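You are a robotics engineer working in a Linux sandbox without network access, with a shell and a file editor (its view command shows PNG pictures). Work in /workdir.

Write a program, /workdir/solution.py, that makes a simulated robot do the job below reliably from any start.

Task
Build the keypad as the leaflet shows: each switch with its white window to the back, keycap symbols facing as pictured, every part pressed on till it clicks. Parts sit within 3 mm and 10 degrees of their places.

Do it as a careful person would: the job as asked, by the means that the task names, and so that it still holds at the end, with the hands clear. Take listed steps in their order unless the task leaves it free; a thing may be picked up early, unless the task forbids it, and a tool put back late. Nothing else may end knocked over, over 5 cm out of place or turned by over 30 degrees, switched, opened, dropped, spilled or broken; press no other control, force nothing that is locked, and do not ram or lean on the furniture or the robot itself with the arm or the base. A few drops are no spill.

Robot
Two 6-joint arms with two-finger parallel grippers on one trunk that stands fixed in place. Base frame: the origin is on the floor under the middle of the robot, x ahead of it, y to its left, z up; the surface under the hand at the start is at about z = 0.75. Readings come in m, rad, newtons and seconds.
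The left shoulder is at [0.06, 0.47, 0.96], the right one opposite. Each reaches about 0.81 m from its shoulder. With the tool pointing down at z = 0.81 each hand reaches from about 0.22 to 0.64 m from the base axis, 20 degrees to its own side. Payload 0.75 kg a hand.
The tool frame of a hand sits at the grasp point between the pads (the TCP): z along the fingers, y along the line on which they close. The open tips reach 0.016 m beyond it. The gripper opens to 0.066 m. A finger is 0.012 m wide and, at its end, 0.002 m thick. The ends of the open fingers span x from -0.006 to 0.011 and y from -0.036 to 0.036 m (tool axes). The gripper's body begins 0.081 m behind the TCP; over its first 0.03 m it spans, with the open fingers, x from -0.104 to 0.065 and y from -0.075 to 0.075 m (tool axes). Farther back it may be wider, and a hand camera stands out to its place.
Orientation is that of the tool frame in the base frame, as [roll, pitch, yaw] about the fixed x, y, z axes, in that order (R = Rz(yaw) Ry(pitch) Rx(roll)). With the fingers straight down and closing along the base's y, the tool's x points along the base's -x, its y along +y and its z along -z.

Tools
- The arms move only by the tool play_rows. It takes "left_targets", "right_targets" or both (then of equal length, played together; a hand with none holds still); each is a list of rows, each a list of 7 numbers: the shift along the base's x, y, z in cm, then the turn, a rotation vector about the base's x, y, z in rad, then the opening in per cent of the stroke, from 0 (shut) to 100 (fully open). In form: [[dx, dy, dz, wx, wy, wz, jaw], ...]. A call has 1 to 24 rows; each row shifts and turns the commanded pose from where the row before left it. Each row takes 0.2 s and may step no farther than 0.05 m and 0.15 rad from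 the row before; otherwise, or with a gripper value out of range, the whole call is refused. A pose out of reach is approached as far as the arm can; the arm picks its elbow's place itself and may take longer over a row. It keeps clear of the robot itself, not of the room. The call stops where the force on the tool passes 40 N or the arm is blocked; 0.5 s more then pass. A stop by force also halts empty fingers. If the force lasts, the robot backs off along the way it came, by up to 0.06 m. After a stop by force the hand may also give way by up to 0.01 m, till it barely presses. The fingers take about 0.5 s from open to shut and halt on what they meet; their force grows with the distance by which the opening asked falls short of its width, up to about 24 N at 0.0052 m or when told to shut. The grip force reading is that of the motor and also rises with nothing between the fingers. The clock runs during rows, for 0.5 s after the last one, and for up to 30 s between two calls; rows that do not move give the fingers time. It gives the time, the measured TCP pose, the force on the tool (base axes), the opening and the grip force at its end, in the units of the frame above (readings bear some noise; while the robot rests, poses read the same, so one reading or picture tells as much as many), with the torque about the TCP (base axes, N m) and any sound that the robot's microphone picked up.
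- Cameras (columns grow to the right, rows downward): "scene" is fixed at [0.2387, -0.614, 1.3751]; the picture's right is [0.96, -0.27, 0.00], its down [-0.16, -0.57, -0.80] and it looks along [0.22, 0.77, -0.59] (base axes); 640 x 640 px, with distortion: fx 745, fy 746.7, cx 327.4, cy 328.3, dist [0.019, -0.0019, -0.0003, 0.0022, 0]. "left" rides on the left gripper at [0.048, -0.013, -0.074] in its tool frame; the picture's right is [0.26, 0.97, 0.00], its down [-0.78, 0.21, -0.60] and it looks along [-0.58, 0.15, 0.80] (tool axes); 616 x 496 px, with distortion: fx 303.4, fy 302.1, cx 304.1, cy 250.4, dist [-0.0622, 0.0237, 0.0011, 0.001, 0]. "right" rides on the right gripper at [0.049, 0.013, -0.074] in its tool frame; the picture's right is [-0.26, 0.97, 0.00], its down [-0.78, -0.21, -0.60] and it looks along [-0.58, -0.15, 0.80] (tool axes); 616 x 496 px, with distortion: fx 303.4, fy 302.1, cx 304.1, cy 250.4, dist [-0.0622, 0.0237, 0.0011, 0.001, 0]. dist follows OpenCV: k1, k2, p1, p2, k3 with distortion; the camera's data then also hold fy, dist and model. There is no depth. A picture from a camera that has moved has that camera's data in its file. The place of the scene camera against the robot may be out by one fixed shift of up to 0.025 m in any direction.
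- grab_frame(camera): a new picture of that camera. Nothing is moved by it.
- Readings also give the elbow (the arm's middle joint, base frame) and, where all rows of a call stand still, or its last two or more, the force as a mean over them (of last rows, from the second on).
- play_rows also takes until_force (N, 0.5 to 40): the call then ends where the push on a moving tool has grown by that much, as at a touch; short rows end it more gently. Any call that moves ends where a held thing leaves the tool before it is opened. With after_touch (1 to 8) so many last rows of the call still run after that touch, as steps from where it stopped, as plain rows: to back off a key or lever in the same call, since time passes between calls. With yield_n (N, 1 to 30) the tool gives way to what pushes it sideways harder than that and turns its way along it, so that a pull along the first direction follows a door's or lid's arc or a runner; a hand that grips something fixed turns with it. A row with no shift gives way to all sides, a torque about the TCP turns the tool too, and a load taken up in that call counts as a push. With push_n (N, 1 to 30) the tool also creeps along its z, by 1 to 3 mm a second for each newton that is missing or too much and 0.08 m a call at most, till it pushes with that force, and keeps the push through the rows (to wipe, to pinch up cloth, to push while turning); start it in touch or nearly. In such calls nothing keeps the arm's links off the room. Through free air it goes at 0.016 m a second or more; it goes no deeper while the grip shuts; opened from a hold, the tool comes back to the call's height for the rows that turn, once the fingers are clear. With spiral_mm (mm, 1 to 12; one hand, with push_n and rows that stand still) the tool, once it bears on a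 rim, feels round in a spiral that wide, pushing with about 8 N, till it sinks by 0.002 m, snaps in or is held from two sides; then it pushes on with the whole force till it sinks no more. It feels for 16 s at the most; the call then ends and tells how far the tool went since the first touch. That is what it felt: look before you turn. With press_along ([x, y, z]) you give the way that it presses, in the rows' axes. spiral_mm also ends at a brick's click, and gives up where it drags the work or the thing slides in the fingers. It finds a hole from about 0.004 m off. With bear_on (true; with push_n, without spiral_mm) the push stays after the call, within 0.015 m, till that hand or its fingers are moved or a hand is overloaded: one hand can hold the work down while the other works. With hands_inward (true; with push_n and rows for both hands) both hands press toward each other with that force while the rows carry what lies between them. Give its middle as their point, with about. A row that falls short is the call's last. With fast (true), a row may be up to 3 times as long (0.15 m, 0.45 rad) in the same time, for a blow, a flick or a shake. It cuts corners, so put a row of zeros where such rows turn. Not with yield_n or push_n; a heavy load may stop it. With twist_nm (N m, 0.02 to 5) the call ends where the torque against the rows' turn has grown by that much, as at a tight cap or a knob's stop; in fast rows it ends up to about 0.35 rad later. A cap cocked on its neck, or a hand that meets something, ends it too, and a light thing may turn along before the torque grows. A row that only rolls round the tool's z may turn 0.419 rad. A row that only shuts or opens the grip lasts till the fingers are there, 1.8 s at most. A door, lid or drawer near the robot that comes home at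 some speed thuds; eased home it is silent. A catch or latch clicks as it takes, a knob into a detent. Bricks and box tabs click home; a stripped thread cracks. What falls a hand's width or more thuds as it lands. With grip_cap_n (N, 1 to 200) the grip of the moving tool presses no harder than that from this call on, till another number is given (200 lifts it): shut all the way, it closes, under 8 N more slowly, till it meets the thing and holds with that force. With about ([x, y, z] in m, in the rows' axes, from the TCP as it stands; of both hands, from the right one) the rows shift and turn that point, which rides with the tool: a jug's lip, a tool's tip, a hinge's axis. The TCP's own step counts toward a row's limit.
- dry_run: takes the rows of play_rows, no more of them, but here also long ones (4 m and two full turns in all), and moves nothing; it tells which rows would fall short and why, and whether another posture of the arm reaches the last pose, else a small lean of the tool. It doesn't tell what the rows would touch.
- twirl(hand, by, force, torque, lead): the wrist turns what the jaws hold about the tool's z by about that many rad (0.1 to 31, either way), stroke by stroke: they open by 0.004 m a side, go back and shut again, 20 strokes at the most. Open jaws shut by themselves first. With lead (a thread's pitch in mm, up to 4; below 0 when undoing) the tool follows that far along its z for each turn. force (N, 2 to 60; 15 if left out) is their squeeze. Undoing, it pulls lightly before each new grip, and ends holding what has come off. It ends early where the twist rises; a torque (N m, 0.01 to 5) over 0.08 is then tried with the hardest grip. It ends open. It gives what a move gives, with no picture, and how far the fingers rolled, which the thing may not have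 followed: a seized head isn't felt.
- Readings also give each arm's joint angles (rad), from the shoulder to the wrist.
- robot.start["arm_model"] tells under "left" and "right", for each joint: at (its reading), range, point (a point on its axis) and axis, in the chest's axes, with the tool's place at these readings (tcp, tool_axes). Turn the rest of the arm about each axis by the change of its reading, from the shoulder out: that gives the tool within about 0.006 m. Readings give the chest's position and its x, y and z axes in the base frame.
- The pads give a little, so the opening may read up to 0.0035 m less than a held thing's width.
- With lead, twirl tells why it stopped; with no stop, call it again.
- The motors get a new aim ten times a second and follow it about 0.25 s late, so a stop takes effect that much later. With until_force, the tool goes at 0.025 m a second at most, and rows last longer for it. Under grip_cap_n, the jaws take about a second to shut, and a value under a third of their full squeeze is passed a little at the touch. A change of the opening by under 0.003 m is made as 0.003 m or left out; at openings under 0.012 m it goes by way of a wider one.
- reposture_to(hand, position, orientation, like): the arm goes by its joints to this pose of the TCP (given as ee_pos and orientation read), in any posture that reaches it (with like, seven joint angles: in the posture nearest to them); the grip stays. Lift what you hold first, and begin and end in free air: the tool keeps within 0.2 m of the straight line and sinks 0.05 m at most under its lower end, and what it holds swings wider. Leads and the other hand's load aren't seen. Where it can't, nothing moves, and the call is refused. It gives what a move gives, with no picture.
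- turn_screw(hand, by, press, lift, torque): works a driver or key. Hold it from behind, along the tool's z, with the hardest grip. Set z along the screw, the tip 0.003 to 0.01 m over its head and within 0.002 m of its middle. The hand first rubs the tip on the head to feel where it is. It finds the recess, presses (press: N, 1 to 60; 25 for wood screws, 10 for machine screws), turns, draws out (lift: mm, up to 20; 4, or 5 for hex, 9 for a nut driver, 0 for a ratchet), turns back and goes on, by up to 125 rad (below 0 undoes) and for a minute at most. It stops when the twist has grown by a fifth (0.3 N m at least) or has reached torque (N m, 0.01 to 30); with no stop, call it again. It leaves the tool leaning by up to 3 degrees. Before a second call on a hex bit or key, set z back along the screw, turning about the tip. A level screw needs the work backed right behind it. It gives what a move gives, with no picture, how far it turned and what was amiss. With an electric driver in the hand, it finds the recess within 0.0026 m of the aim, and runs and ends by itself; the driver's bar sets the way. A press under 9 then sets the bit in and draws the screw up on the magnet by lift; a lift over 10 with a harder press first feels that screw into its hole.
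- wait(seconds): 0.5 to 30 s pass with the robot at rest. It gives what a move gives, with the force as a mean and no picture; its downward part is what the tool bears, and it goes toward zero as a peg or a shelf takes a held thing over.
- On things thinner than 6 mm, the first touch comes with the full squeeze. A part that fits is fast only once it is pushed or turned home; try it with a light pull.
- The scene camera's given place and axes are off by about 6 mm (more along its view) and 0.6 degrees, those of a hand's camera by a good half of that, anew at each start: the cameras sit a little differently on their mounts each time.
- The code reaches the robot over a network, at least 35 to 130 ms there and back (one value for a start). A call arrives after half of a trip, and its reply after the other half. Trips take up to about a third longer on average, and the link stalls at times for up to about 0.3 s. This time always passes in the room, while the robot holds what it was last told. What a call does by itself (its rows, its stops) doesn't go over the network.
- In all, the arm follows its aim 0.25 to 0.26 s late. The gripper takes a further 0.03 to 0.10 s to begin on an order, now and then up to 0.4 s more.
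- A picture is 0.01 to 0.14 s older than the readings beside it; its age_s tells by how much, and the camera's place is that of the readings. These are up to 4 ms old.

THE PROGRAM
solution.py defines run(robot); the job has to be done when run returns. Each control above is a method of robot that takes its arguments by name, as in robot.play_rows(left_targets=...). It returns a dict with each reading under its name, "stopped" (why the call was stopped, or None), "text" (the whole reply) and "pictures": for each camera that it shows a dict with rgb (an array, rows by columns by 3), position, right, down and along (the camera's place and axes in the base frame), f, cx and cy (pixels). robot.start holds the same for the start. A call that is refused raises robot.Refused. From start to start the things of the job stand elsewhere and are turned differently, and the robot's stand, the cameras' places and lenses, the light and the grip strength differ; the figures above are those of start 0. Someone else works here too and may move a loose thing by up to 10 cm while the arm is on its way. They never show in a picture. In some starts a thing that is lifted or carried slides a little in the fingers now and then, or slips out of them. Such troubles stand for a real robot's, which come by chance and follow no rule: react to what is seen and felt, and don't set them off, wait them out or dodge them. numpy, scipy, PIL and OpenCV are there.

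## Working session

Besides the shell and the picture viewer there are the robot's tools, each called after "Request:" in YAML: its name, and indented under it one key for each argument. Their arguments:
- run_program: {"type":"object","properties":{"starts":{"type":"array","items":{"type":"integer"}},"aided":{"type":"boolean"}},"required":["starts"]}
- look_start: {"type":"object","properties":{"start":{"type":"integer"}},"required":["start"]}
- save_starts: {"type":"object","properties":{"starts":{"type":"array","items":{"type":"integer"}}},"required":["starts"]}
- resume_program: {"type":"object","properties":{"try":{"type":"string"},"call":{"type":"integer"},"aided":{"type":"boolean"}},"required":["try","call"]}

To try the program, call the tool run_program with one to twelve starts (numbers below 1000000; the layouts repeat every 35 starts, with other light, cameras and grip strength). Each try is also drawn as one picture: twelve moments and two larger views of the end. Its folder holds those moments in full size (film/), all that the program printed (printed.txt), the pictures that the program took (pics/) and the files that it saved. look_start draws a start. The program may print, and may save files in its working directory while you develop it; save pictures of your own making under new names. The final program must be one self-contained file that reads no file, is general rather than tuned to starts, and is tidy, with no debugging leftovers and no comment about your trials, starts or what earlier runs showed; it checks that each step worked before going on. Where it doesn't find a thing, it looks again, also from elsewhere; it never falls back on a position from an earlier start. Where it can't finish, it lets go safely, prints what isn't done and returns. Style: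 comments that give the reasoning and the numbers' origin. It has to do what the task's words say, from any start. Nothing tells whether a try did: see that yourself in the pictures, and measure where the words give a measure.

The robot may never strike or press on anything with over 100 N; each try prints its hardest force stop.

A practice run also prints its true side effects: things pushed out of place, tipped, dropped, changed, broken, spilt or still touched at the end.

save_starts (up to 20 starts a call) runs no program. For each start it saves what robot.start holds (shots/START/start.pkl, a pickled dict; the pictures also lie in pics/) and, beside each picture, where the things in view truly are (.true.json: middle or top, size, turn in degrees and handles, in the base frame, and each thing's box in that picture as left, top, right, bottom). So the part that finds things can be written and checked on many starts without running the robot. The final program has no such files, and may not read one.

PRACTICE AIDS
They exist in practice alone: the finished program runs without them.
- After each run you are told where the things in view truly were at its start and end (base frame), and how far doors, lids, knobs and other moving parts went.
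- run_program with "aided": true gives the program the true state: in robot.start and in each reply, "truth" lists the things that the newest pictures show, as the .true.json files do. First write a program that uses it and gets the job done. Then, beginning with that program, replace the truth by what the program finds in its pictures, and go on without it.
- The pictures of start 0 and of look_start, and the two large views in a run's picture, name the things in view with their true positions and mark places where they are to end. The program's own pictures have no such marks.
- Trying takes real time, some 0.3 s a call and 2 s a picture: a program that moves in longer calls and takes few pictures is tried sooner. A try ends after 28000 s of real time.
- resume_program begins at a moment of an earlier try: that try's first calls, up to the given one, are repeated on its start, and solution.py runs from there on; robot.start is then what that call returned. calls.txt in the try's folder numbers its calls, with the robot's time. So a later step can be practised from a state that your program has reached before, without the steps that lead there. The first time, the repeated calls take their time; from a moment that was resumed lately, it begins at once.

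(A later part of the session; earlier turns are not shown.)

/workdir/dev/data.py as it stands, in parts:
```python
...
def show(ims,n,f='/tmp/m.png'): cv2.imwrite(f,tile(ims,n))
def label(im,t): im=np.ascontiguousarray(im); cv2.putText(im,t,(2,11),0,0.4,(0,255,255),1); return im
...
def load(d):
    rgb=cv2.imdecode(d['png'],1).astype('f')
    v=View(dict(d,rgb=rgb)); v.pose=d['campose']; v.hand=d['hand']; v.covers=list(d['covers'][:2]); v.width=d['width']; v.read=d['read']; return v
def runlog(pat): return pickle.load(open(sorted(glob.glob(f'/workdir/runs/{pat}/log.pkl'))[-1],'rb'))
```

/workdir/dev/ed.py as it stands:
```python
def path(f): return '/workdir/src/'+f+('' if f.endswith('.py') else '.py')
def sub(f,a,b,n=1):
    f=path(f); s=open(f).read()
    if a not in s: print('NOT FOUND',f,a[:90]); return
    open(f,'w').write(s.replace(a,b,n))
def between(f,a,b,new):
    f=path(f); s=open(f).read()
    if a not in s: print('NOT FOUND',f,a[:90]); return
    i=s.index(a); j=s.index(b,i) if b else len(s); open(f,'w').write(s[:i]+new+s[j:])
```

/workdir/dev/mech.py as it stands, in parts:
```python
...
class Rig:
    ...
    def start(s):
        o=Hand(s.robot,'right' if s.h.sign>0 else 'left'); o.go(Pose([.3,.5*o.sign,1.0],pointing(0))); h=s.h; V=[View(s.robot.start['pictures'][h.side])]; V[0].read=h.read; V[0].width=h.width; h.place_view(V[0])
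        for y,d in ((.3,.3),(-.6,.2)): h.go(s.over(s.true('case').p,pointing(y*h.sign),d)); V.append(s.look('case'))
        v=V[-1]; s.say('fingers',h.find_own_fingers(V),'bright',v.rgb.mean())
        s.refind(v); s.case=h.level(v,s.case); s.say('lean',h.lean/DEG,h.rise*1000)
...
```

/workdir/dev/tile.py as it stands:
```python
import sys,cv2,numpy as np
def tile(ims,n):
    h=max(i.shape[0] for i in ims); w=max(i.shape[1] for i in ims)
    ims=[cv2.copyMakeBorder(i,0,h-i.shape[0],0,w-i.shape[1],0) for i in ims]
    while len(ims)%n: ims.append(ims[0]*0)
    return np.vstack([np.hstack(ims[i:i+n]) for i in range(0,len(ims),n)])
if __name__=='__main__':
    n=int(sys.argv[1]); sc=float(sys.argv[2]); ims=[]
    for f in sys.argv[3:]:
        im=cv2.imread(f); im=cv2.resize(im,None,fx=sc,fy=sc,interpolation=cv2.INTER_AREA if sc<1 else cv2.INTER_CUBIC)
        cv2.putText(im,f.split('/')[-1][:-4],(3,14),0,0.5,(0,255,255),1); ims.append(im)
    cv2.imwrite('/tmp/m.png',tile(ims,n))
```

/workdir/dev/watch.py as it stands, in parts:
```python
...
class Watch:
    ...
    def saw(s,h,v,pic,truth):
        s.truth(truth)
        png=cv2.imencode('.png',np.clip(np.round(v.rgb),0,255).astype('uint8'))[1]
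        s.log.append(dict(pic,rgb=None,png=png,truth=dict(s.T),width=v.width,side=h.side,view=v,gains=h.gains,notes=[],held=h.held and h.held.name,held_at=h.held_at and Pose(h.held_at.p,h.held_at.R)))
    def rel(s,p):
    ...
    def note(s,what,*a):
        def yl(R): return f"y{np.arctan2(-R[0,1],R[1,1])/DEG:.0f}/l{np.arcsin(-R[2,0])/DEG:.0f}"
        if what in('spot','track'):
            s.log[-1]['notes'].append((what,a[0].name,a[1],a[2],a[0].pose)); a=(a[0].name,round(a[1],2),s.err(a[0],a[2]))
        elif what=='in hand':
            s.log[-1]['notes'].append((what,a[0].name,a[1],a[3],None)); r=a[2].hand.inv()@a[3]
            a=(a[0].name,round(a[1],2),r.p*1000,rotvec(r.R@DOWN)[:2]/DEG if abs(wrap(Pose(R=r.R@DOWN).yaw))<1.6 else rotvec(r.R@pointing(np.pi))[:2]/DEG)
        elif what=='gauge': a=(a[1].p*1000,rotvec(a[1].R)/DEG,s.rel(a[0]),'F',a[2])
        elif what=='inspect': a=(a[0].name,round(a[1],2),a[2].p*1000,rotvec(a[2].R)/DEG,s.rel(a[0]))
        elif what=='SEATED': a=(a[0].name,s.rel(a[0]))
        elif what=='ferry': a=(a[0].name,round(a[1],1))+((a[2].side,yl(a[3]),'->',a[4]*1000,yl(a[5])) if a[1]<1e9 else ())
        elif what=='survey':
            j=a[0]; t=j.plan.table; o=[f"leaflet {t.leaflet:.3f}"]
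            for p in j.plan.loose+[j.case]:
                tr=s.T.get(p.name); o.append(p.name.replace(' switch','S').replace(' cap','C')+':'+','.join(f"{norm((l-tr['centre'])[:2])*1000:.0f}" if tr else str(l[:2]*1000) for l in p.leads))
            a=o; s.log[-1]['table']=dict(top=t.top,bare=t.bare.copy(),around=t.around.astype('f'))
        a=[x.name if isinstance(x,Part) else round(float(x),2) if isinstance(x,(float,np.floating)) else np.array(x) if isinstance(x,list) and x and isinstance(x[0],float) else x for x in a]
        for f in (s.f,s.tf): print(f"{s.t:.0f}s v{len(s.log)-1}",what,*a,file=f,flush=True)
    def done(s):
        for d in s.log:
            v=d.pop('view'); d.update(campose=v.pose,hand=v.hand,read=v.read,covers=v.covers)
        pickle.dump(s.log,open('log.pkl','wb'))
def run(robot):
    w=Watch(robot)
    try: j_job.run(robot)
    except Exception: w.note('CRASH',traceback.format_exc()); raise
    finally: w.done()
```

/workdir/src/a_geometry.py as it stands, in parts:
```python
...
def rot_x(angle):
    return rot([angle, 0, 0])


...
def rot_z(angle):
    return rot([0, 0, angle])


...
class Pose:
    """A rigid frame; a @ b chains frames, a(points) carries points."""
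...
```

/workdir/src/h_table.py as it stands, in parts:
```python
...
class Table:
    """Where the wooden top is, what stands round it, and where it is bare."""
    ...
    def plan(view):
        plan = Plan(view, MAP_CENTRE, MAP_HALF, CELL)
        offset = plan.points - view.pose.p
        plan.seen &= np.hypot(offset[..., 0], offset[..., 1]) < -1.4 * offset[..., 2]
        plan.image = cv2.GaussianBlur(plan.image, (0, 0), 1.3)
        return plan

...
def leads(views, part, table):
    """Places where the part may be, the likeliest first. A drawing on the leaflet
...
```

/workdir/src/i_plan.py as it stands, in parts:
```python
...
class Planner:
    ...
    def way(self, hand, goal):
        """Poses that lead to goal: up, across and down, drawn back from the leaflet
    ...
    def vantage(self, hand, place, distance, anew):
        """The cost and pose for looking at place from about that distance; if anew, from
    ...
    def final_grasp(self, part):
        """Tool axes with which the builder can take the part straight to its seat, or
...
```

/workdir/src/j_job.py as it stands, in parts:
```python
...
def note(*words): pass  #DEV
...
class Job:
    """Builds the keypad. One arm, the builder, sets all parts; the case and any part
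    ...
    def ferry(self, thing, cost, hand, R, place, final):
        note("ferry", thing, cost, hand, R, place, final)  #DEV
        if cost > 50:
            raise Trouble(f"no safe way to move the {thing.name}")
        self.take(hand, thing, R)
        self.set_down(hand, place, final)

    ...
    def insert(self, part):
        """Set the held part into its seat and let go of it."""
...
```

Request:
run_program:
  starts: [58,47,39,42]
  aided: true

```text
start 58: the program crashed; ended at 51 s after 26 calls; force stops 0; side effects: none; picture: runs/029_start58/film.png
truly, at the start (base frame, m): keypad case middle [0.439, 0.067, 0.767], turned 149.0 degrees; blue key switch middle [0.293, 0.303, 0.759], turned -11.0 degrees; orange key switch middle [0.492, 0.164, 0.759], turned -137.0 degrees; purple key switch middle [0.445, 0.338, 0.759], turned -66.0 degrees; yellow keycap middle [0.403, 0.229, 0.764], turned -99.0 degrees; green keycap middle [0.263, 0.266, 0.755], turned 164.0 degrees; red keycap middle [0.317, 0.073, 0.755], turned -141.0 degrees; volume knob middle [0.284, 0.163, 0.758], turned -63.0 degrees; keycap rack middle [0.399, -0.07, 0.755], turned -90.0 degrees; leaflet middle [0.633, 0.05, 0.883], turned -89.0 degrees; fuse middle [0.407, -0.253, 0.77], turned -90.0 degrees; switch rack middle [0.399, 0.25, 0.755], turned -90.0 degrees; preamp valve middle [0.477, -0.253, 0.789], turned -90.0 degrees; fuse cap middle [0.407, -0.305, 0.78], turned -90.0 degrees; power valve middle [0.549, -0.253, 0.8], turned -90.0 degrees; preamp valve middle [0.477, -0.305, 0.789], turned -90.0 degrees
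truly, at the end (base frame, m): keypad case middle [0.439, 0.067, 0.767], turned 149.0 degrees; blue key switch middle [0.293, 0.303, 0.759], turned -11.0 degrees; orange key switch middle [0.492, 0.164, 0.759], turned -137.0 degrees; purple key switch middle [0.445, 0.338, 0.759], turned -66.0 degrees; yellow keycap middle [0.403, 0.229, 0.764], turned -99.0 degrees; green keycap middle [0.263, 0.266, 0.755], turned 164.0 degrees; red keycap middle [0.317, 0.073, 0.755], turned -141.0 degrees; volume knob middle [0.284, 0.163, 0.758], turned -63.0 degrees; keycap rack middle [0.399, -0.07, 0.755], turned -90.0 degrees; leaflet middle [0.633, 0.05, 0.883], turned -89.0 degrees; switch rack middle [0.399, 0.25, 0.755], turned -90.0 degrees; pilot lamp lens middle [0.407, -0.357, 0.778], turned -90.0 degrees; amplifier chassis middle [0.467, -0.59, 0.815], turned -90.0 degrees; preamp valve middle [0.477, -0.357, 0.789], turned -90.0 degrees; fuse cap middle [0.407, -0.305, 0.78], turned -90.0 degrees; fuse middle [0.407, -0.253, 0.77], turned -90.0 degrees
Traceback (most recent call last):
  File "/workdir/dev/watch.py", line 56, in run
    try: j_job.run(robot)
         ~~~~~~~~~^^^^^^^
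  File "/workdir/src/j_job.py", line 462, in run
    job.build()
    ~~~~~~~~~^^
  File "/workdir/src/j_job.py", line 444, in build
    if not self.persist(self.prepare):
           ~~~~~~~~~~~~^^^^^^^^^^^^^^
  File "/workdir/src/j_job.py", line 246, in persist
    step(*things)
    ~~~~^^^^^^^^^
  File "/workdir/src/j_job.py", line 269, in prepare
    self.plan.ferry(self.hands, self.case)[0] + 1)
    ~~~~~~~~~~~~~~~^^^^^^^^^^^^^^^^^^^^^^^
  File "/workdir/src/i_plan.py", line 201, in ferry
    berths = {lean: self.berth(hand, thing, spots, lean) for lean in LEANS}
                    ~~~~~~~~~~^^^^^^^^^^^^^^^^^^^^^^^^^^
  File "/workdir/src/i_plan.py", line 174, in berth
    leans = [lean] + [(-27 if lean > 0 else 35) * DEG] * (thing.pose.tilt > 125 * DEG)
                     ~~~~~~~~~~~~~~~~~~~~~~~~~~~~~~~~~~^~~~~~~~~~~~~~~~~~~~~~~~~~~~~~~
TypeError: can't multiply sequence by non-int of type 'numpy.bool'

start 47: the program crashed; ended at 50 s after 24 calls; force stops 0; side effects: none; picture: runs/029_start47/film.png
truly, at the start (base frame, m): keypad case middle [0.412, 0.095, 0.767], turned 126.0 degrees; blue key switch middle [0.485, 0.338, 0.759], turned -172.0 degrees; orange key switch middle [0.392, -0.014, 0.759], turned -151.0 degrees; purple key switch middle [0.609, 0.058, 0.759], turned -116.0 degrees; yellow keycap middle [0.327, -0.074, 0.755], turned -91.0 degrees; green keycap middle [0.506, 0.158, 0.755], turned 162.0 degrees; red keycap middle [0.485, -0.146, 0.755], turned 159.0 degrees; volume knob middle [0.588, 0.158, 0.758], turned -150.0 degrees; fuse middle [0.507, -0.253, 0.77], turned -90.0 degrees; keycap rack middle [0.499, -0.07, 0.755], turned -90.0 degrees; switch rack middle [0.499, 0.25, 0.755], turned -90.0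 degrees; fuse cap middle [0.507, -0.305, 0.78], turned -90.0 degrees; preamp valve middle [0.577, -0.253, 0.789], turned -90.0 degrees; pilot lamp lens middle [0.507, -0.357, 0.778], turned -90.0 degrees; preamp valve middle [0.577, -0.305, 0.789], turned -90.0 degrees; valve rack middle [0.577, -0.305, 0.76], turned -90.0 degrees
truly, at the end (base frame, m): keypad case middle [0.412, 0.095, 0.767], turned 126.0 degrees; blue key switch middle [0.485, 0.338, 0.759], turned -172.0 degrees; orange key switch middle [0.392, -0.014, 0.759], turned -151.0 degrees; purple key switch middle [0.609, 0.058, 0.759], turned -116.0 degrees; yellow keycap middle [0.327, -0.074, 0.755], turned -91.0 degrees; green keycap middle [0.506, 0.158, 0.755], turned 162.0 degrees; red keycap middle [0.485, -0.146, 0.755], turned 159.0 degrees; volume knob middle [0.588, 0.158, 0.758], turned -150.0 degrees; keycap rack middle [0.499, -0.07, 0.755], turned -90.0 degrees; switch rack middle [0.499, 0.25, 0.755], turned -90.0 degrees; amplifier chassis middle [0.567, -0.59, 0.815], turned -90.0 degrees; leaflet middle [0.763, 0.137, 0.883], turned -85.0 degrees; preamp valve middle [0.577, -0.253, 0.789], turned -90.0 degrees; valve rack middle [0.577, -0.305, 0.76], turned -90.0 degrees; power valve middle [0.649, -0.357, 0.8], turned -90.0 degrees; power valve middle [0.649, -0.253, 0.8], turned -90.0 degrees
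Traceback (most recent call last):
  File "/workdir/dev/watch.py", line 56, in run
    try: j_job.run(robot)
         ~~~~~~~~~^^^^^^^
  File "/workdir/src/j_job.py", line 462, in run
    job.build()
    ~~~~~~~~~^^
  File "/workdir/src/j_job.py", line 444, in build
    if not self.persist(self.prepare):
           ~~~~~~~~~~~~^^^^^^^^^^^^^^
  File "/workdir/src/j_job.py", line 246, in persist
    step(*things)
    ~~~~^^^^^^^^^
  File "/workdir/src/j_job.py", line 269, in prepare
    self.plan.ferry(self.hands, self.case)[0] + 1)
    ~~~~~~~~~~~~~~~^^^^^^^^^^^^^^^^^^^^^^^
  File "/workdir/src/i_plan.py", line 201, in ferry
    berths = {lean: self.berth(hand, thing, spots, lean) for lean in LEANS}
                    ~~~~~~~~~~^^^^^^^^^^^^^^^^^^^^^^^^^^
  File "/workdir/src/i_plan.py", line 174, in berth
    leans = [lean] + [(-27 if lean > 0 else 35) * DEG] * (thing.pose.tilt > 125 * DEG)
                     ~~~~~~~~~~~~~~~~~~~~~~~~~~~~~~~~~~^~~~~~~~~~~~~~~~~~~~~~~~~~~~~~~
TypeError: can't multiply sequence by non-int of type 'numpy.bool'

start 39: the program crashed; ended at 50 s after 25 calls; force stops 0; side effects: none; picture: runs/029_start39/film.png
truly, at the start (base frame, m): keypad case middle [0.476, 0.043, 0.767], turned -66.0 degrees; blue key switch middle [0.557, -0.049, 0.759], turned -50.0 degrees; orange key switch middle [0.386, 0.129, 0.759], turned 112.0 degrees; purple key switch middle [0.429, 0.31, 0.759], turned 142.0 degrees; yellow keycap middle [0.4, 0.027, 0.755], turned -107.0 degrees; green keycap middle [0.598, -0.021, 0.755], turned 106.0 degrees; red keycap middle [0.371, -0.101, 0.755], turned -82.0 degrees; volume knob middle [0.557, 0.096, 0.758], turned 47.0 degrees; keycap rack middle [0.499, -0.12, 0.755], turned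 -90.0 degrees; fuse middle [0.507, -0.303, 0.77], turned -90.0 degrees; preamp valve middle [0.577, -0.303, 0.789], turned -90.0 degrees; switch rack middle [0.499, 0.2, 0.755], turned -90.0 degrees; preamp valve middle [0.577, -0.355, 0.789], turned -90.0 degrees; valve rack middle [0.577, -0.355, 0.76], turned -90.0 degrees; power valve middle [0.649, -0.303, 0.8], turned -90.0 degrees; rectifier valve middle [0.649, -0.355, 0.804], turned -90.0 degrees
truly, at the end (base frame, m): keypad case middle [0.476, 0.043, 0.767], turned -66.0 degrees; blue key switch middle [0.557, -0.049, 0.759], turned -50.0 degrees; orange key switch middle [0.386, 0.129, 0.759], turned 112.0 degrees; purple key switch middle [0.429, 0.31, 0.759], turned 142.0 degrees; yellow keycap middle [0.4, 0.027, 0.755], turned -107.0 degrees; green keycap middle [0.598, -0.021, 0.755], turned 106.0 degrees; red keycap middle [0.371, -0.101, 0.755], turned -82.0 degrees; volume knob middle [0.557, 0.096, 0.758], turned 47.0 degrees; switch rack middle [0.499, 0.2, 0.755], turned -90.0 degrees; keycap rack middle [0.499, -0.12, 0.755], turned -90.0 degrees; leaflet middle [0.745, 0.041, 0.883], turned -96.0 degrees; pilot lamp lens middle [0.507, -0.407, 0.778], turned -90.0 degrees; fuse cap middle [0.507, -0.355, 0.78], turned -90.0 degrees; preamp valve middle [0.577, -0.407, 0.789], turned -90.0 degrees; fuse middle [0.507, -0.303, 0.77], turned -90.0 degrees; amplifier chassis middle [0.567, -0.64, 0.815], turned -90.0 degrees
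Traceback (most recent call last):
  File "/workdir/dev/watch.py", line 56, in run
    try: j_job.run(robot)
         ~~~~~~~~~^^^^^^^
  File "/workdir/src/j_job.py", line 462, in run
    job.build()
    ~~~~~~~~~^^
  File "/workdir/src/j_job.py", line 444, in build
    if not self.persist(self.prepare):
           ~~~~~~~~~~~~^^^^^^^^^^^^^^
  File "/workdir/src/j_job.py", line 246, in persist
    step(*things)
    ~~~~^^^^^^^^^
  File "/workdir/src/j_job.py", line 269, in prepare
    self.plan.ferry(self.hands, self.case)[0] + 1)
    ~~~~~~~~~~~~~~~^^^^^^^^^^^^^^^^^^^^^^^
  File "/workdir/src/i_plan.py", line 201, in ferry
    berths = {lean: self.berth(hand, thing, spots, lean) for lean in LEANS}
                    ~~~~~~~~~~^^^^^^^^^^^^^^^^^^^^^^^^^^
  File "/workdir/src/i_plan.py", line 174, in berth
    leans = [lean] + [(-27 if lean > 0 else 35) * DEG] * (thing.pose.tilt > 125 * DEG)
                     ~~~~~~~~~~~~~~~~~~~~~~~~~~~~~~~~~~^~~~~~~~~~~~~~~~~~~~~~~~~~~~~~~
TypeError: can't multiply sequence by non-int of type 'numpy.bool'

start 42: the program crashed; ended at 50 s after 24 calls; force stops 0; side effects: none; picture: runs/029_start42/film.png
truly, at the start (base frame, m): keypad case middle [0.444, 0.088, 0.767], turned -19.0 degrees; blue key switch middle [0.279, 0.114, 0.759], turned -115.0 degrees; orange key switch middle [0.237, 0.126, 0.759], turned 78.0 degrees; purple key switch middle [0.494, 0.231, 0.759], turned -40.0 degrees; yellow keycap middle [0.43, -0.105, 0.764], turned -121.0 degrees; green keycap middle [0.347, 0.119, 0.755], turned 22.0 degrees; red keycap middle [0.477, -0.019, 0.764], turned 112.0 degrees; volume knob middle [0.288, 0.053, 0.758], turned -121.0 degrees; keycap rack middle [0.434, -0.056, 0.755],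 turned -82.0 degrees; fuse middle [0.407, -0.253, 0.77], turned -90.0 degrees; switch rack middle [0.399, 0.25, 0.755], turned -90.0 degrees; preamp valve middle [0.477, -0.253, 0.789], turned -90.0 degrees; fuse cap middle [0.407, -0.305, 0.78], turned -90.0 degrees; preamp valve middle [0.477, -0.305, 0.789], turned -90.0 degrees; pilot lamp lens middle [0.407, -0.357, 0.778], turned -90.0 degrees; power valve middle [0.549, -0.253, 0.8], turned -90.0 degrees
truly, at the end (base frame, m): keypad case middle [0.444, 0.088, 0.767], turned -19.0 degrees; blue key switch middle [0.279, 0.114, 0.759], turned -115.0 degrees; purple key switch middle [0.494, 0.231, 0.759], turned -40.0 degrees; yellow keycap middle [0.43, -0.105, 0.764], turned -121.0 degrees; green keycap middle [0.347, 0.119, 0.755], turned 22.0 degrees; switch rack middle [0.399, 0.25, 0.755], turned -90.0 degrees; keycap rack middle [0.434, -0.056, 0.755], turned -82.0 degrees; leaflet middle [0.636, 0.056, 0.883], turned -91.0 degrees; pilot lamp lens middle [0.407, -0.357, 0.778], turned -90.0 degrees; amplifier chassis middle [0.467, -0.59, 0.815], turned -90.0 degrees; preamp valve middle [0.477, -0.357, 0.789], turned -90.0 degrees; fuse cap middle [0.407, -0.305, 0.78], turned -90.0 degrees; preamp valve middle [0.477, -0.305, 0.789], turned -90.0 degrees; power valve middle [0.549, -0.357, 0.8], turned -90.0 degrees; fuse middle [0.407, -0.253, 0.77], turned -90.0 degrees; valve rack middle [0.477, -0.305, 0.76], turned -90.0 degrees
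Traceback (most recent call last):
  File "/workdir/dev/watch.py", line 56, in run
    try: j_job.run(robot)
         ~~~~~~~~~^^^^^^^
  File "/workdir/src/j_job.py", line 462, in run
    job.build()
    ~~~~~~~~~^^
  File "/workdir/src/j_job.py", line 444, in build
    if not self.persist(self.prepare):
           ~~~~~~~~~~~~^^^^^^^^^^^^^^
  File "/workdir/src/j_job.py", line 246, in persist
    step(*things)
    ~~~~^^^^^^^^^
  File "/workdir/src/j_job.py", line 269, in prepare
    self.plan.ferry(self.hands, self.case)[0] + 1)
    ~~~~~~~~~~~~~~~^^^^^^^^^^^^^^^^^^^^^^^
  File "/workdir/src/i_plan.py", line 201, in ferry
    berths = {lean: self.berth(hand, thing, spots, lean) for lean in LEANS}
                    ~~~~~~~~~~^^^^^^^^^^^^^^^^^^^^^^^^^^
  File "/workdir/src/i_plan.py", line 174, in berth
    leans = [lean] + [(-27 if lean > 0 else 35) * DEG] * (thing.pose.tilt > 125 * DEG)
                     ~~~~~~~~~~~~~~~~~~~~~~~~~~~~~~~~~~^~~~~~~~~~~~~~~~~~~~~~~~~~~~~~~
TypeError: can't multiply sequence by non-int of type 'numpy.bool'
```

```bash
cd /workdir && python - <<'E'
import sys; sys.path.insert(0,'dev')
from ed import *
sub('i_plan','''        leans = [lean] + [(-27 if lean > 0 else 35) * DEG] * (thing.pose.tilt > 125 * DEG)
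''','''        leans = [lean, (-27 if lean > 0 else 35) * DEG] if thing.pose.tilt > 125 * DEG else [lean]
''')
s=open('dev/watch.py').read().replace("w.note('CRASH',traceback.format_exc()); raise","w.note('CRASH',traceback.format_exc()); print('CRASH',traceback.format_exc()[-200:])")
open('dev/watch.py','w').write(s)
E
cat > dev/smoke.py <<'E'
"""smoke.py RUN: the planner on a logged survey, with true poses."""
import sys,time; sys.path.insert(0,'/workdir/dev')
from data import *
from j_job import *
def setup(pat):
    L=runlog(pat)
    class R: start=pickle.load(open('/workdir/shots/0/start.pkl','rb'))
    j=Job(R); V=[]
    for d in L[:8]:
        v=load(d); v.image*=[e['gains'] for e in L if e['side']==d['side']][-1]/d['gains']; V.append(v)
    j.plan.table=Table(V); T=L[9]['truth']
    for p in j.parts+[j.case]: t=T[p.name]; p.pose=Pose(np.array(t['centre'])+[0,0,.005*(p is j.case)],rot_z(t['yaw']*DEG))
    j.plan.builder=j.hands[0]; return j,V
def yl(R): return f"y{np.arctan2(-R[0,1],R[1,1])/DEG:.0f}/l{np.arcsin(-R[2,0])/DEG:.0f}"
if __name__=='__main__':
    j,V=setup(sys.argv[1]); pl=j.plan; j.parts[4].pose.R=rot_x(np.pi); t=time.time()
    for p in (j.case,j.parts[0],j.parts[4],j.parts[6]):
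        m=pl.ferry(j.hands,p); print(p.name,round(m[0],1),m[1].side,yl(m[2]),m[3]*1000,yl(m[4]),p is j.case or pl.final_grasp(p) is not None,[leads(V,p,pl.table)[0]*1000] if p is not j.case else '')
    c,pose=pl.vantage(j.hands[0],j.parts[0].pose.p,.16,True); pl.way(j.hands[0],pose); print('ok %.1fs'%(time.time()-t))
    t=pl.table; im=np.zeros(t.top.shape+(3,),'uint8'); im[...,0]=np.clip(t.around*900,0,255); im[t.top]=(40,40,200); im[t.bare]=(90,160,90); cv2.imwrite('/tmp/m.png',im[70:400][::-1,::-1])
E
python dev/smoke.py 027_start47; python -m pyflakes src/*.py 2>&1 | grep -v "may be undefined\|import \*" | head
```

```text
case 0.9 left y-54/l-0 [300.  80. 750.] y-75/l-0 True 
blue switch 0.1 left y-82/l-0 [310.  50. 750.] y-60/l-0 True [array([472.7, 326.1, 762. ])]
green cap 8.5 left y-180/l-35 [290. 120. 750.] y-120/l50 False [array([491.2, 148.1, 762. ])]
knob 0.2 left y120/l-15 [310.  50. 750.] y-60/l-15 False [array([473. , 325.9, 762. ])]
ok 2.1s
python3.13: No module named pyflakes
```

Request:
run_program:
  starts: [58,47,39]
  aided: true

```text
start 58: the simulator could not run this start; take another

start 47: the simulator could not run this start; take another

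start 39: the simulator could not run this start; take another
```

```bash
cd /workdir; ls -d runs/03*; tail -3 runs/030*/out.txt | cut -c1-200; ps aux --sort=-%cpu | head -5 | cut -c1-150; free -m; df -h /workdir | tail -1
```

```text
runs/030_start39
runs/030_start47
runs/030_start58
USER       PID %CPU %MEM    VSZ   RSS TTY      STAT START   TIME COMMAND
root        51 19.1  0.0      0     0 ?        S    09:31  63:16 [kswapd0]
root       352  0.9  0.0      0     0 ?        I<   09:31   3:11 [kworker/1:1H-kblockd]
root         1  0.3  0.3  65372 13364 ?        S<Ll 09:31   1:15 /process_api --firecracker-init --addr 0.0.0.0:2024 --max-ws-buffer-size 32768 --bloc
               total        used        free      shared  buff/cache   available
Mem:            3984         294        3729          13         169        3690
Swap:              0           0           0
/dev/vda        252G  3.8G   78G   5% /tail: option used in invalid context -- 3
```

```bash
cd /workdir && python - <<'E'
s=open('dev/watch.py').read()
s=s.replace("        s.log.append(dict(pic,","        if len(s.log)>=12: s.flush(s.log[-12])\n        s.log.append(dict(pic,")
s=s.replace("""        for d in s.log:
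            v=d.pop('view'); d.update(campose=v.pose,hand=v.hand,read=v.read,covers=v.covers)
""","""        for d in s.log: s.flush(d)
""")
s=s.replace("    def done(s):","""    def flush(s,d):
        v=d.pop('view',None)
        if v: d.update(campose=v.pose,hand=v.hand,read=v.read,covers=v.covers)
    def done(s):
        import resource; s.note('MB',resource.getrusage(0).ru_maxrss//1024)""")
s=s.replace("table']=dict(top=t.top,bare=t.bare.copy(),around=t.around.astype('f'))","table']=dict(top=t.top,bare=t.bare.copy(),around=t.around.astype('f2'))")
open('dev/watch.py','w').write(s)
E
for r in runs/030*; do echo $r; ls $r | tr '\n' ' '; grep "SEATED\|SETBACK\|CRASH" $r/out.txt | cut -c1-130; tail -n1 $r/out.txt | cut -c1-150; done
```

```text
runs/030_start39
out.txt pics printed.txt solution.py trace.txt 64s v11 SETBACK the case is no longer there
253s v36 SETBACK the blue switch has slid up between the fingers
312s v46 SEATED blue switch TRUE [0.4 0.3 1. ] y-1 T0
365s v55 SEATED orange switch TRUE [-0.2  0.1  1. ] y0 T0
377s v59 SETBACK the purple switch is no longer there
389s v62 SETBACK the purple switch is no longer there
466s v74 SEATED purple switch TRUE [-0.1  0.   1. ] y0 T0
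541s v85 SEATED yellow cap TRUE [ 0.4 -0.4 12. ] y0 T0
548s v87 ferry green cap 1.9 left y-54/l42 -> [370. 250. 750.] y30/l42
runs/030_start47
out.txt pics printed.txt solution.py trace.txt 140s v24 SEATED blue switch TRUE [-0.1  0.7  1. ] y-1 T0
202s v36 SEATED orange switch TRUE [-0.1 -0.4  1. ] y-1 T0
282s v48 SEATED purple switch TRUE [-0.1  0.   1. ] y0 T0
336s v59 SEATED yellow cap TRUE [ 0.6 -0.1 12. ] y0 T0
388s v70 SEATED green cap TRUE [-0.8  0.3 12. ] y0 T0
445s v78 SETBACK the case is no longer there
490s v87 SEATED red cap TRUE [-0.1  0.  12. ] y0 T0
509s v92 spot knob 0.48 [235.5 109.4 762. ] y-1 T0 ERR [-352.5  -48.6    4. ] y149 T0
runs/030_start58
out.txt pics printed.txt solution.py trace.txt 121s v21 SEATED blue switch TRUE [ 0.  -0.3  1. ] y1 T0
202s v35 SETBACK the orange switch has slid up between the fingers
231s v40 SETBACK the orange switch is no longer there
360s v57 SETBACK the orange switch does not come to hand
493s v74 press 14 [-4.1  8.3 30.9] [270.5   5.4 783.1] ['heard: snap']
```

```bash
cd /workdir && cat > dev/o.sh <<'E'
#!/bin/bash
# o.sh RUN from to : compact out.txt between views
awk -v a=$2 -v b=$3 '{v=substr($2,2)+0} v>=a && v<=b' runs/$1*/out.txt | grep -v "${4:-zzz}" | sed -E 's/ +/ /g; s/\[ /[/g; s/^[0-9]+s //; s/ switch/S/; s/ cap/C/; s/ F \[.*//' | cut -c1-140
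E
chmod +x dev/o.sh; dev/o.sh 030_start58 30 58 "track case\|landed\|press\|spot case"; echo; dev/o.sh 030_start39 57 64 "landed"; echo; dev/o.sh 030_start47 76 93 "landed\|track case 0.[5-9]\|in hand"
```

```text
v30 track orangeS 1.68 [402.4 157.2 760.3] y59 T0 ERR [1.4 2.2 1.3] y-1 T0
v31 track orangeS 1.42 [402.3 156.5 757. ] y59 T0 ERR [1.3 1.5 -2. ] y-1 T0
v31 gripped orangeS 14.2 [-0.4 0.2 0.6]
v32 in hand orangeS 1.06 [1.9 0.1 -2.2] [-0.4 23.8]
v32 gauge [1.3 3. 48.8] [-1.7 -24. -0.3] TRUE [0. 2.3 52. ] y0 T8
v33 in hand orangeS 0.79 [-0.2 -0.4 -4. ] [-0.7 -0.2]
v33 gauge [-2.4 -0.6 9.8] [1.2 23.6 0.3] TRUE [-1. -0.7 11. ] y1 T24
v34 in hand orangeS 0.79 [2.3 -0.1 -3.6] [-0.1 24.8]
v34 gauge [2. 0.3 10.6] [-1.6 -24.6 1.6] TRUE [-0. -0.7 13. ] y1 T8
v35 in hand orangeS 1.07 [0.3 -0.2 -5.4] [-1. -11.4]
v35 SETBACK the orangeS has slid up between the fingers
v36 set down orangeS [2.2 -1.5 2. ] [-2.6 7.1 7.6] 3.14
v38 spot orangeS 1.69 [322.4 127. 757.5] y119 T24 ERR [2.4 2. -1.5] y-3 T25
v38 ferry orangeS 4.4 left y102/l-0 -> [330. 180. 750.] y-60/l-27
v39 track orangeS 1.67 [320.2 129.8 757. ] y117 T27 ERR [0.2 4.8 -2. ] y-5 T25
v40 track orangeS 0.78 [320.3 129.6 757.5] y118 T25 ERR [0.3 4.6 -1.5] y-4 T25
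v40 SETBACK the orangeS is no longer there
v42 spot orangeS 0.47 [330.3 125.5 763.4] y-100 T98 ERR [10.3 0.5 4.4] y138 T25
v43 spot orangeS 1.67 [321.1 127.3 759.5] y120 T25 ERR [1.1 2.3 0.5] y-2 T25
v43 ferry orangeS 5.3 left y-62/l15 -> [340. 170. 750.] y-0/l35
v44 track orangeS 1.68 [322.9 127.1 757.7] y119 T24 ERR [2.9 2.1 -1.3] y-3 T25
v45 track orangeS 1.64 [323.5 126. 756.2] y118 T24 ERR [3.5 1. -2.8] y-4 T25
v45 gripped orangeS 14.6 [1. 1. 0.5]
v45 set down orangeS [0. -1.1 -1.2] [-2.6 4.4 7.1] 8.72
v46 spot orangeS 1.36 [331.7 164.1 759.9] y178 T30 ERR [1.7 3.1 1.9] y-2 T33
v46 ferry orangeS 3.6 left y88/l15 -> [380. 400. 750.] y-30/l-15
v47 track orangeS 1.65 [330.7 165.6 759. ] y-179 T33 ERR [0.7 4.6 1. ] y1 T33
v48 track orangeS 1.58 [331.5 165.1 760.3] y179 T34 ERR [1.5 4.1 2.3] y-1 T33
v48 gripped orangeS 14.2 [1. -0.9 0.9]
v48 set down orangeS [0. 0.4 1.9] [-9.2 2.1 11.3] 3.58
v49 spot orangeS 1.69 [378.5 397.3 760.6] y60 T24 ERR [0.5 0.3 1.6] y-4 T25
v49 ferry orangeS 4.9 left y-122/l-0 -> [400. 90. 750.] y-30/l27
v50 track orangeS 1.46 [378.9 396.1 758.3] y60 T24 ERR [0.9 -0.9 -0.7] y-4 T25
v51 track orangeS 1.33 [378.9 396.1 757.9] y60 T24 ERR [0.9 -0.9 -1.1] y-4 T25
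v51 gripped orangeS 14.2 [0.3 -0.6 0.4]
v51 set down orangeS [2.5 -0.4 0.4] [-0.2 1.3 4.3] 10.88
v52 spot orangeS 1.58 [395.8 87.9 760. ] y167 T29 ERR [1.8 2.9 2. ] y-2 T33
v52 ferry orangeS 1.0 left y77/l-0 -> [380. 160. 750.] y-30/l-27
v53 track orangeS 1.67 [396.9 86.6 760. ] y168 T32 ERR [2.9 1.6 2. ] y-1 T33
v54 track orangeS 1.71 [395.2 88.7 759.2] y168 T32 ERR [1.2 3.7 1.2] y-1 T33
v54 gripped orangeS 14.6 [-0.3 0.8 -0.5]
v54 set down orangeS [1.1 -0.2 1. ] [2.4 -2.3 7.6] 5.75
v55 spot orangeS 1.53 [379.1 161.2 757.6] y63 T39 ERR [2.1 2.2 -0.4] y-1 T33
v55 ferry orangeS 3.8 left y-27/l15 -> [410. 120. 750.] y-90/l-27
v56 track orangeS 1.25 [380.6 162.6 757. ] y62 T35 ERR [3.6 3.6 -1. ] y-2 T33
v57 track orangeS 1.07 [379.9 162.9 758.4] y63 T34 ERR [2.9 3.9 0.4] y-1 T33
v57 gripped orangeS 14.4 [0.6 -0.4 0.2]
v57 set down orangeS [1. -1.1 0.4] [-10.2 12.6 5.5] 8.35
v57 SETBACK the orangeS does not come to hand

v57 spot purpleS 1.59 [365.4 272.9 755.2] y85 T99 ERR [3.4 -6.1 -2.8] y-177 T101
v58 spot purpleS 1.67 [362.9 278.4 756.4] y87 T99 ERR [0.9 -0.6 -1.6] y-175 T101
v58 ferry purpleS 2.9 left y-91/l50 -> [310. 180. 750.] y90/l-35
v59 track purpleS 0.4 [368.8 286. 754.5] y91 T93 ERR [6.8 7. -3.5] y-171 T101
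v59 SETBACK the purpleS is no longer there
v60 spot case 0.7 [472.3 313.4 770.7] y134 T1 ERR [2.3 -0.6 -1.3] y5 T0
v61 spot purpleS 1.13 [361.5 286.7 761.3] y-0 T98 ERR [-0.5 7.7 3.3] y98 T101
v61 ferry purpleS 4.7 left y-90/l-35 -> [310. 180. 750.] y90/l50
v62 track purpleS 0.42 [352. 284.3 757.7] y-2 T102 ERR [-10. 5.3 -0.3] y96 T101
v62 SETBACK the purpleS is no longer there
v63 spot case 0.65 [471.8 313.9 771.4] y134 T0 ERR [1.8 -0.1 -0.6] y5 T0
v64 spot purpleS 1.38 [362.8 278.9 759.4] y87 T99 ERR [0.8 -0.1 1.4] y-175 T101
v64 ferry purpleS 7.3 left y90/l-35 -> [320. 90. 750.] y-120/l50

v76 track redC 1.78 [383.1 94.2 752.4] y-127 T1 ERR [0.1 2.2 -2.6] y-1 T0
v77 track redC 1.67 [383.3 95.3 754.7] y-127 T1 ERR [0.3 3.3 -0.3] y-1 T0
v77 gripped redC 16.8 [-0.1 -0.6 -0.4]
v78 track case 0.38 [336.5 207.8 772. ] y-135 T2 ERR [6.5 8.8 0. ] y-1 T0
v78 SETBACK the case is no longer there
v79 set down redC [1.2 -0.2 0.1] [-2.6 0.1 7.2] 1.54
v80 spot case 0.65 [331.5 200.5 771.6] y-135 T0 ERR [1.5 1.5 -0.4] y-1 T0
v81 spot redC 1.89 [411.2 339.1 755. ] y-30 T0 ERR [1.2 1.1 0. ] y-1 T0
v82 track redC 1.92 [411.3 339.5 754.5] y-30 T1 ERR [1.3 1.5 -0.5] y-1 T0
v83 track redC 1.86 [411. 339.8 754.8] y-30 T1 ERR [1. 1.8 -0.2] y-1 T0
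v83 gripped redC 16.8 [-0.7 -0. -0.2]
v84 gauge [-1.5 -1.2 52.2] [-1.6 0.7 0.1] TRUE [-2.2 -0.7 52. ] y0 T1
v85 gauge [-0.9 0.5 23.3] [0.5 0.7 -0.6] TRUE [-0.7 0.7 23. ] y0 T1
v86 gauge [-0.4 -0.2 13.5] [-1.1 0.1 0.1] TRUE [-0.1 0. 13. ] y0 T1
v86 press 14 [-3.9 6. 24.1] [329.6 200.9 781.5] ['heard: snap']
v87 inspect redC 1.73 [0.4 0.2 -0.8] [0.4 -0.3 0.2] TRUE [-0.1 0. 12. ] y0 T0
v87 SEATED redC TRUE [-0.1 0. 12. ] y0 T0
v88 spot case 0.51 [327.9 199.3 769.7] y-134 T3 ERR [-2.1 -0.7 -2.3] y-0 T0
v89 spot knob 0.0 none
v90 spot knob 0.0 none
v91 spot knob 0.0 none
v92 spot knob 0.48 [235.5 109.4 762. ] y-1 T0 ERR [-352.5 -48.6 4. ] y149 T0
```

```bash
cd /workdir && ls runs/030_start39/pics | sed -n '1,4p'; ls runs/030_start39/pics/*.png | wc -l; grep -c . runs/030_start39/trace.txt; head -2 runs/030_start39/out.txt runs/030_start47/out.txt runs/030_start58/out.txt | cut -c1-100
```

```text
000_left.json
000_left.png
000_right.json
000_right.png
91
468
==> runs/030_start39/out.txt <==
14s v3 calibrated left 0.98 [ 95.6  98.6 109.9] [1.  1.  1.  1.1] 1
30s v7 calibrated right 0.98 [ 98.9  97.9 104.3] [0.7 0.9 0.9 0.7] 1

==> runs/030_start47/out.txt <==
14s v3 calibrated left 0.98 [102.4  99.4  96.7] [0.4 0.4 0.4 0.5] 1
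30s v7 calibrated right 0.98 [ 99.5  99.9 100.7] [0.5 0.7 0.6 0.6] 1

==> runs/030_start58/out.txt <==
15s v3 calibrated left 0.98 [ 94.4  99.7 110.6] [1.4 1.6 1.5 1.5] 2
30s v7 calibrated right 0.98 [ 95.2  99.2 109.5] [0.6 0.8 0.8 0.5] 1
```

```bash
cd /workdir && python - <<'E'
import sys; sys.path.insert(0,'dev')
from data import *
ims=[]
for r,vs in (('39',(59,62)),('47',(78,))):
    F=[f for f in sorted(glob.glob(f'runs/030_start{r}/pics/*.png')) if '/000_' not in f]
    for v in vs:
        im=cv2.imread(F[v]); im=(255*np.clip(im/np.percentile(im,99.5),0,1)**.7).astype('uint8'); ims.append(label(im[:400,60:560],F[v][-14:]))
show(ims,3)
E
```

```text
(no output)
```

View /tmp/m.png

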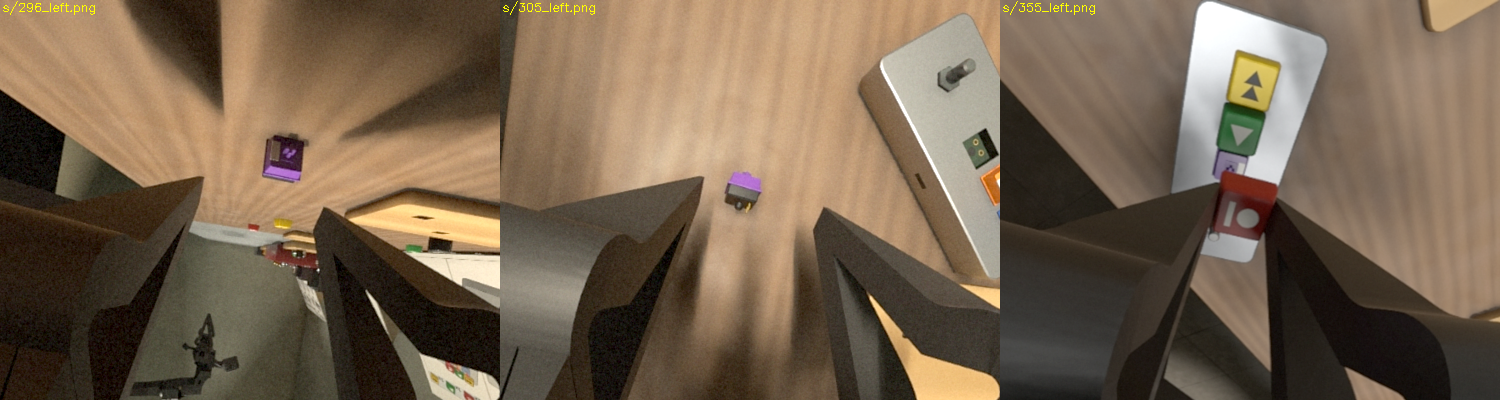

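```bash
cd /workdir && for r in runs/027* runs/030*; do echo $r; grep -A1 "gripped" $r/out.txt | grep -B1 "in hand" | grep -v "^--" | sed -E 's/ +/ /g; s/\[ /[/g; s/^[0-9]+s //' | paste - - | sed -E 's/gripped //; s/v[0-9]+ in hand [a-z]+ [a-z]+//' | cut -c1-100; done; grep -h "track .* switch" runs/027*/out.txt runs/030*/out.txt | grep "T0$" | wc -l
```

```text
runs/027_start47
v19 blue switch 14.5 [0.9 0. 0.1]	 1.41 [1. 0. -0.5] [-0.3 10.5]
runs/027_start58
v16 blue switch 14.4 [-0.2 0.2 -0.6]	 1.56 [-1.5 0.1 -3.7] [-0.4 -0.7]
v24 blue switch 14.4 [0.1 -0.4 0. ]	 1.54 [0.8 -0.1 -2.7] [-0.6 -1. ]
v37 orange switch 14.4 [0. -0.2 -0.2]	 1.59 [-0.2 0. -2.7] [-0.4 -2. ]
v53 purple switch 14.4 [-0.3 0.6 -0.6]	 1.64 [-0.7 0.1 -2.9] [0.3 -0.3]
v64 yellow cap 16.8 [-0.2 0.4 0.2]	 1.72 [-0.3 0. -2.7] [-0.3 0.6]
runs/030_start39
v33 blue switch 14.5 [0. -0.3 -1.1]	 1.36 [-0.7 0.3 -3.8] [0.9 0.3]
v41 blue switch 14.5 [-0.9 -0.2 -0. ]	 1.47 [-0.4 0.1 -3.2] [0.3 -1.1]
v50 orange switch 14.5 [-0.1 0.2 0.6]	 1.29 [-1.3 0.3 -2.2] [1. -1.]
v69 purple switch 14.5 [0.8 -0.2 -0.2]	 1.43 [-0.9 0.1 -2.9] [0.5 0.2]
v81 yellow cap 15.8 [-0.7 -0.3 0.3]	 1.5 [-1. -0. -1.1] [-0.5 -1. ]
runs/030_start47
v19 blue switch 14.5 [0.3 -0.3 0.4]	 1.5 [-1. -0.1 -0.5] [-0.5 -0.4]
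v31 orange switch 14.5 [-0. 0.2 -0.4]	 1.5 [-0.3 0.2 -1.7] [0.9 -1.6]
v43 purple switch 14.5 [0.2 -0.4 -0.2]	 1.22 [1. 0.2 -2.2] [0.8 -0.4]
v55 yellow cap 16.4 [-0.3 -0.2 -0. ]	 1.64 [-0.6 0.1 -1.2] [-0.6 0.4]
v66 green cap 16.8 [0.8 0.4 -0.5]	 1.76 [0.6 0.2 -2. ] [0.8 0.5]
v77 red cap 16.8 [-0.1 -0.6 -0.4]	 1.62 [-0.6 0.1 -2.6] [-0.8 1.5]
v83 red cap 16.8 [-0.7 -0. -0.2]	 1.55 [0.7 0.2 -1.9] [-0.1 0.8]
runs/030_start58
v16 blue switch 14.4 [0.2 -0. 0.1]	 1.59 [-0.1 0.1 -2.9] [-0.4 -0.6]
v31 orange switch 14.2 [-0.4 0.2 0.6]	 1.06 [1.9 0.1 -2.2] [-0.4 23.8]
v70 orange switch 14.4 [-0.3 -0. -0.5]	 1.65 [-0.6 0. -3. ] [0.1 -1.5]
52
```

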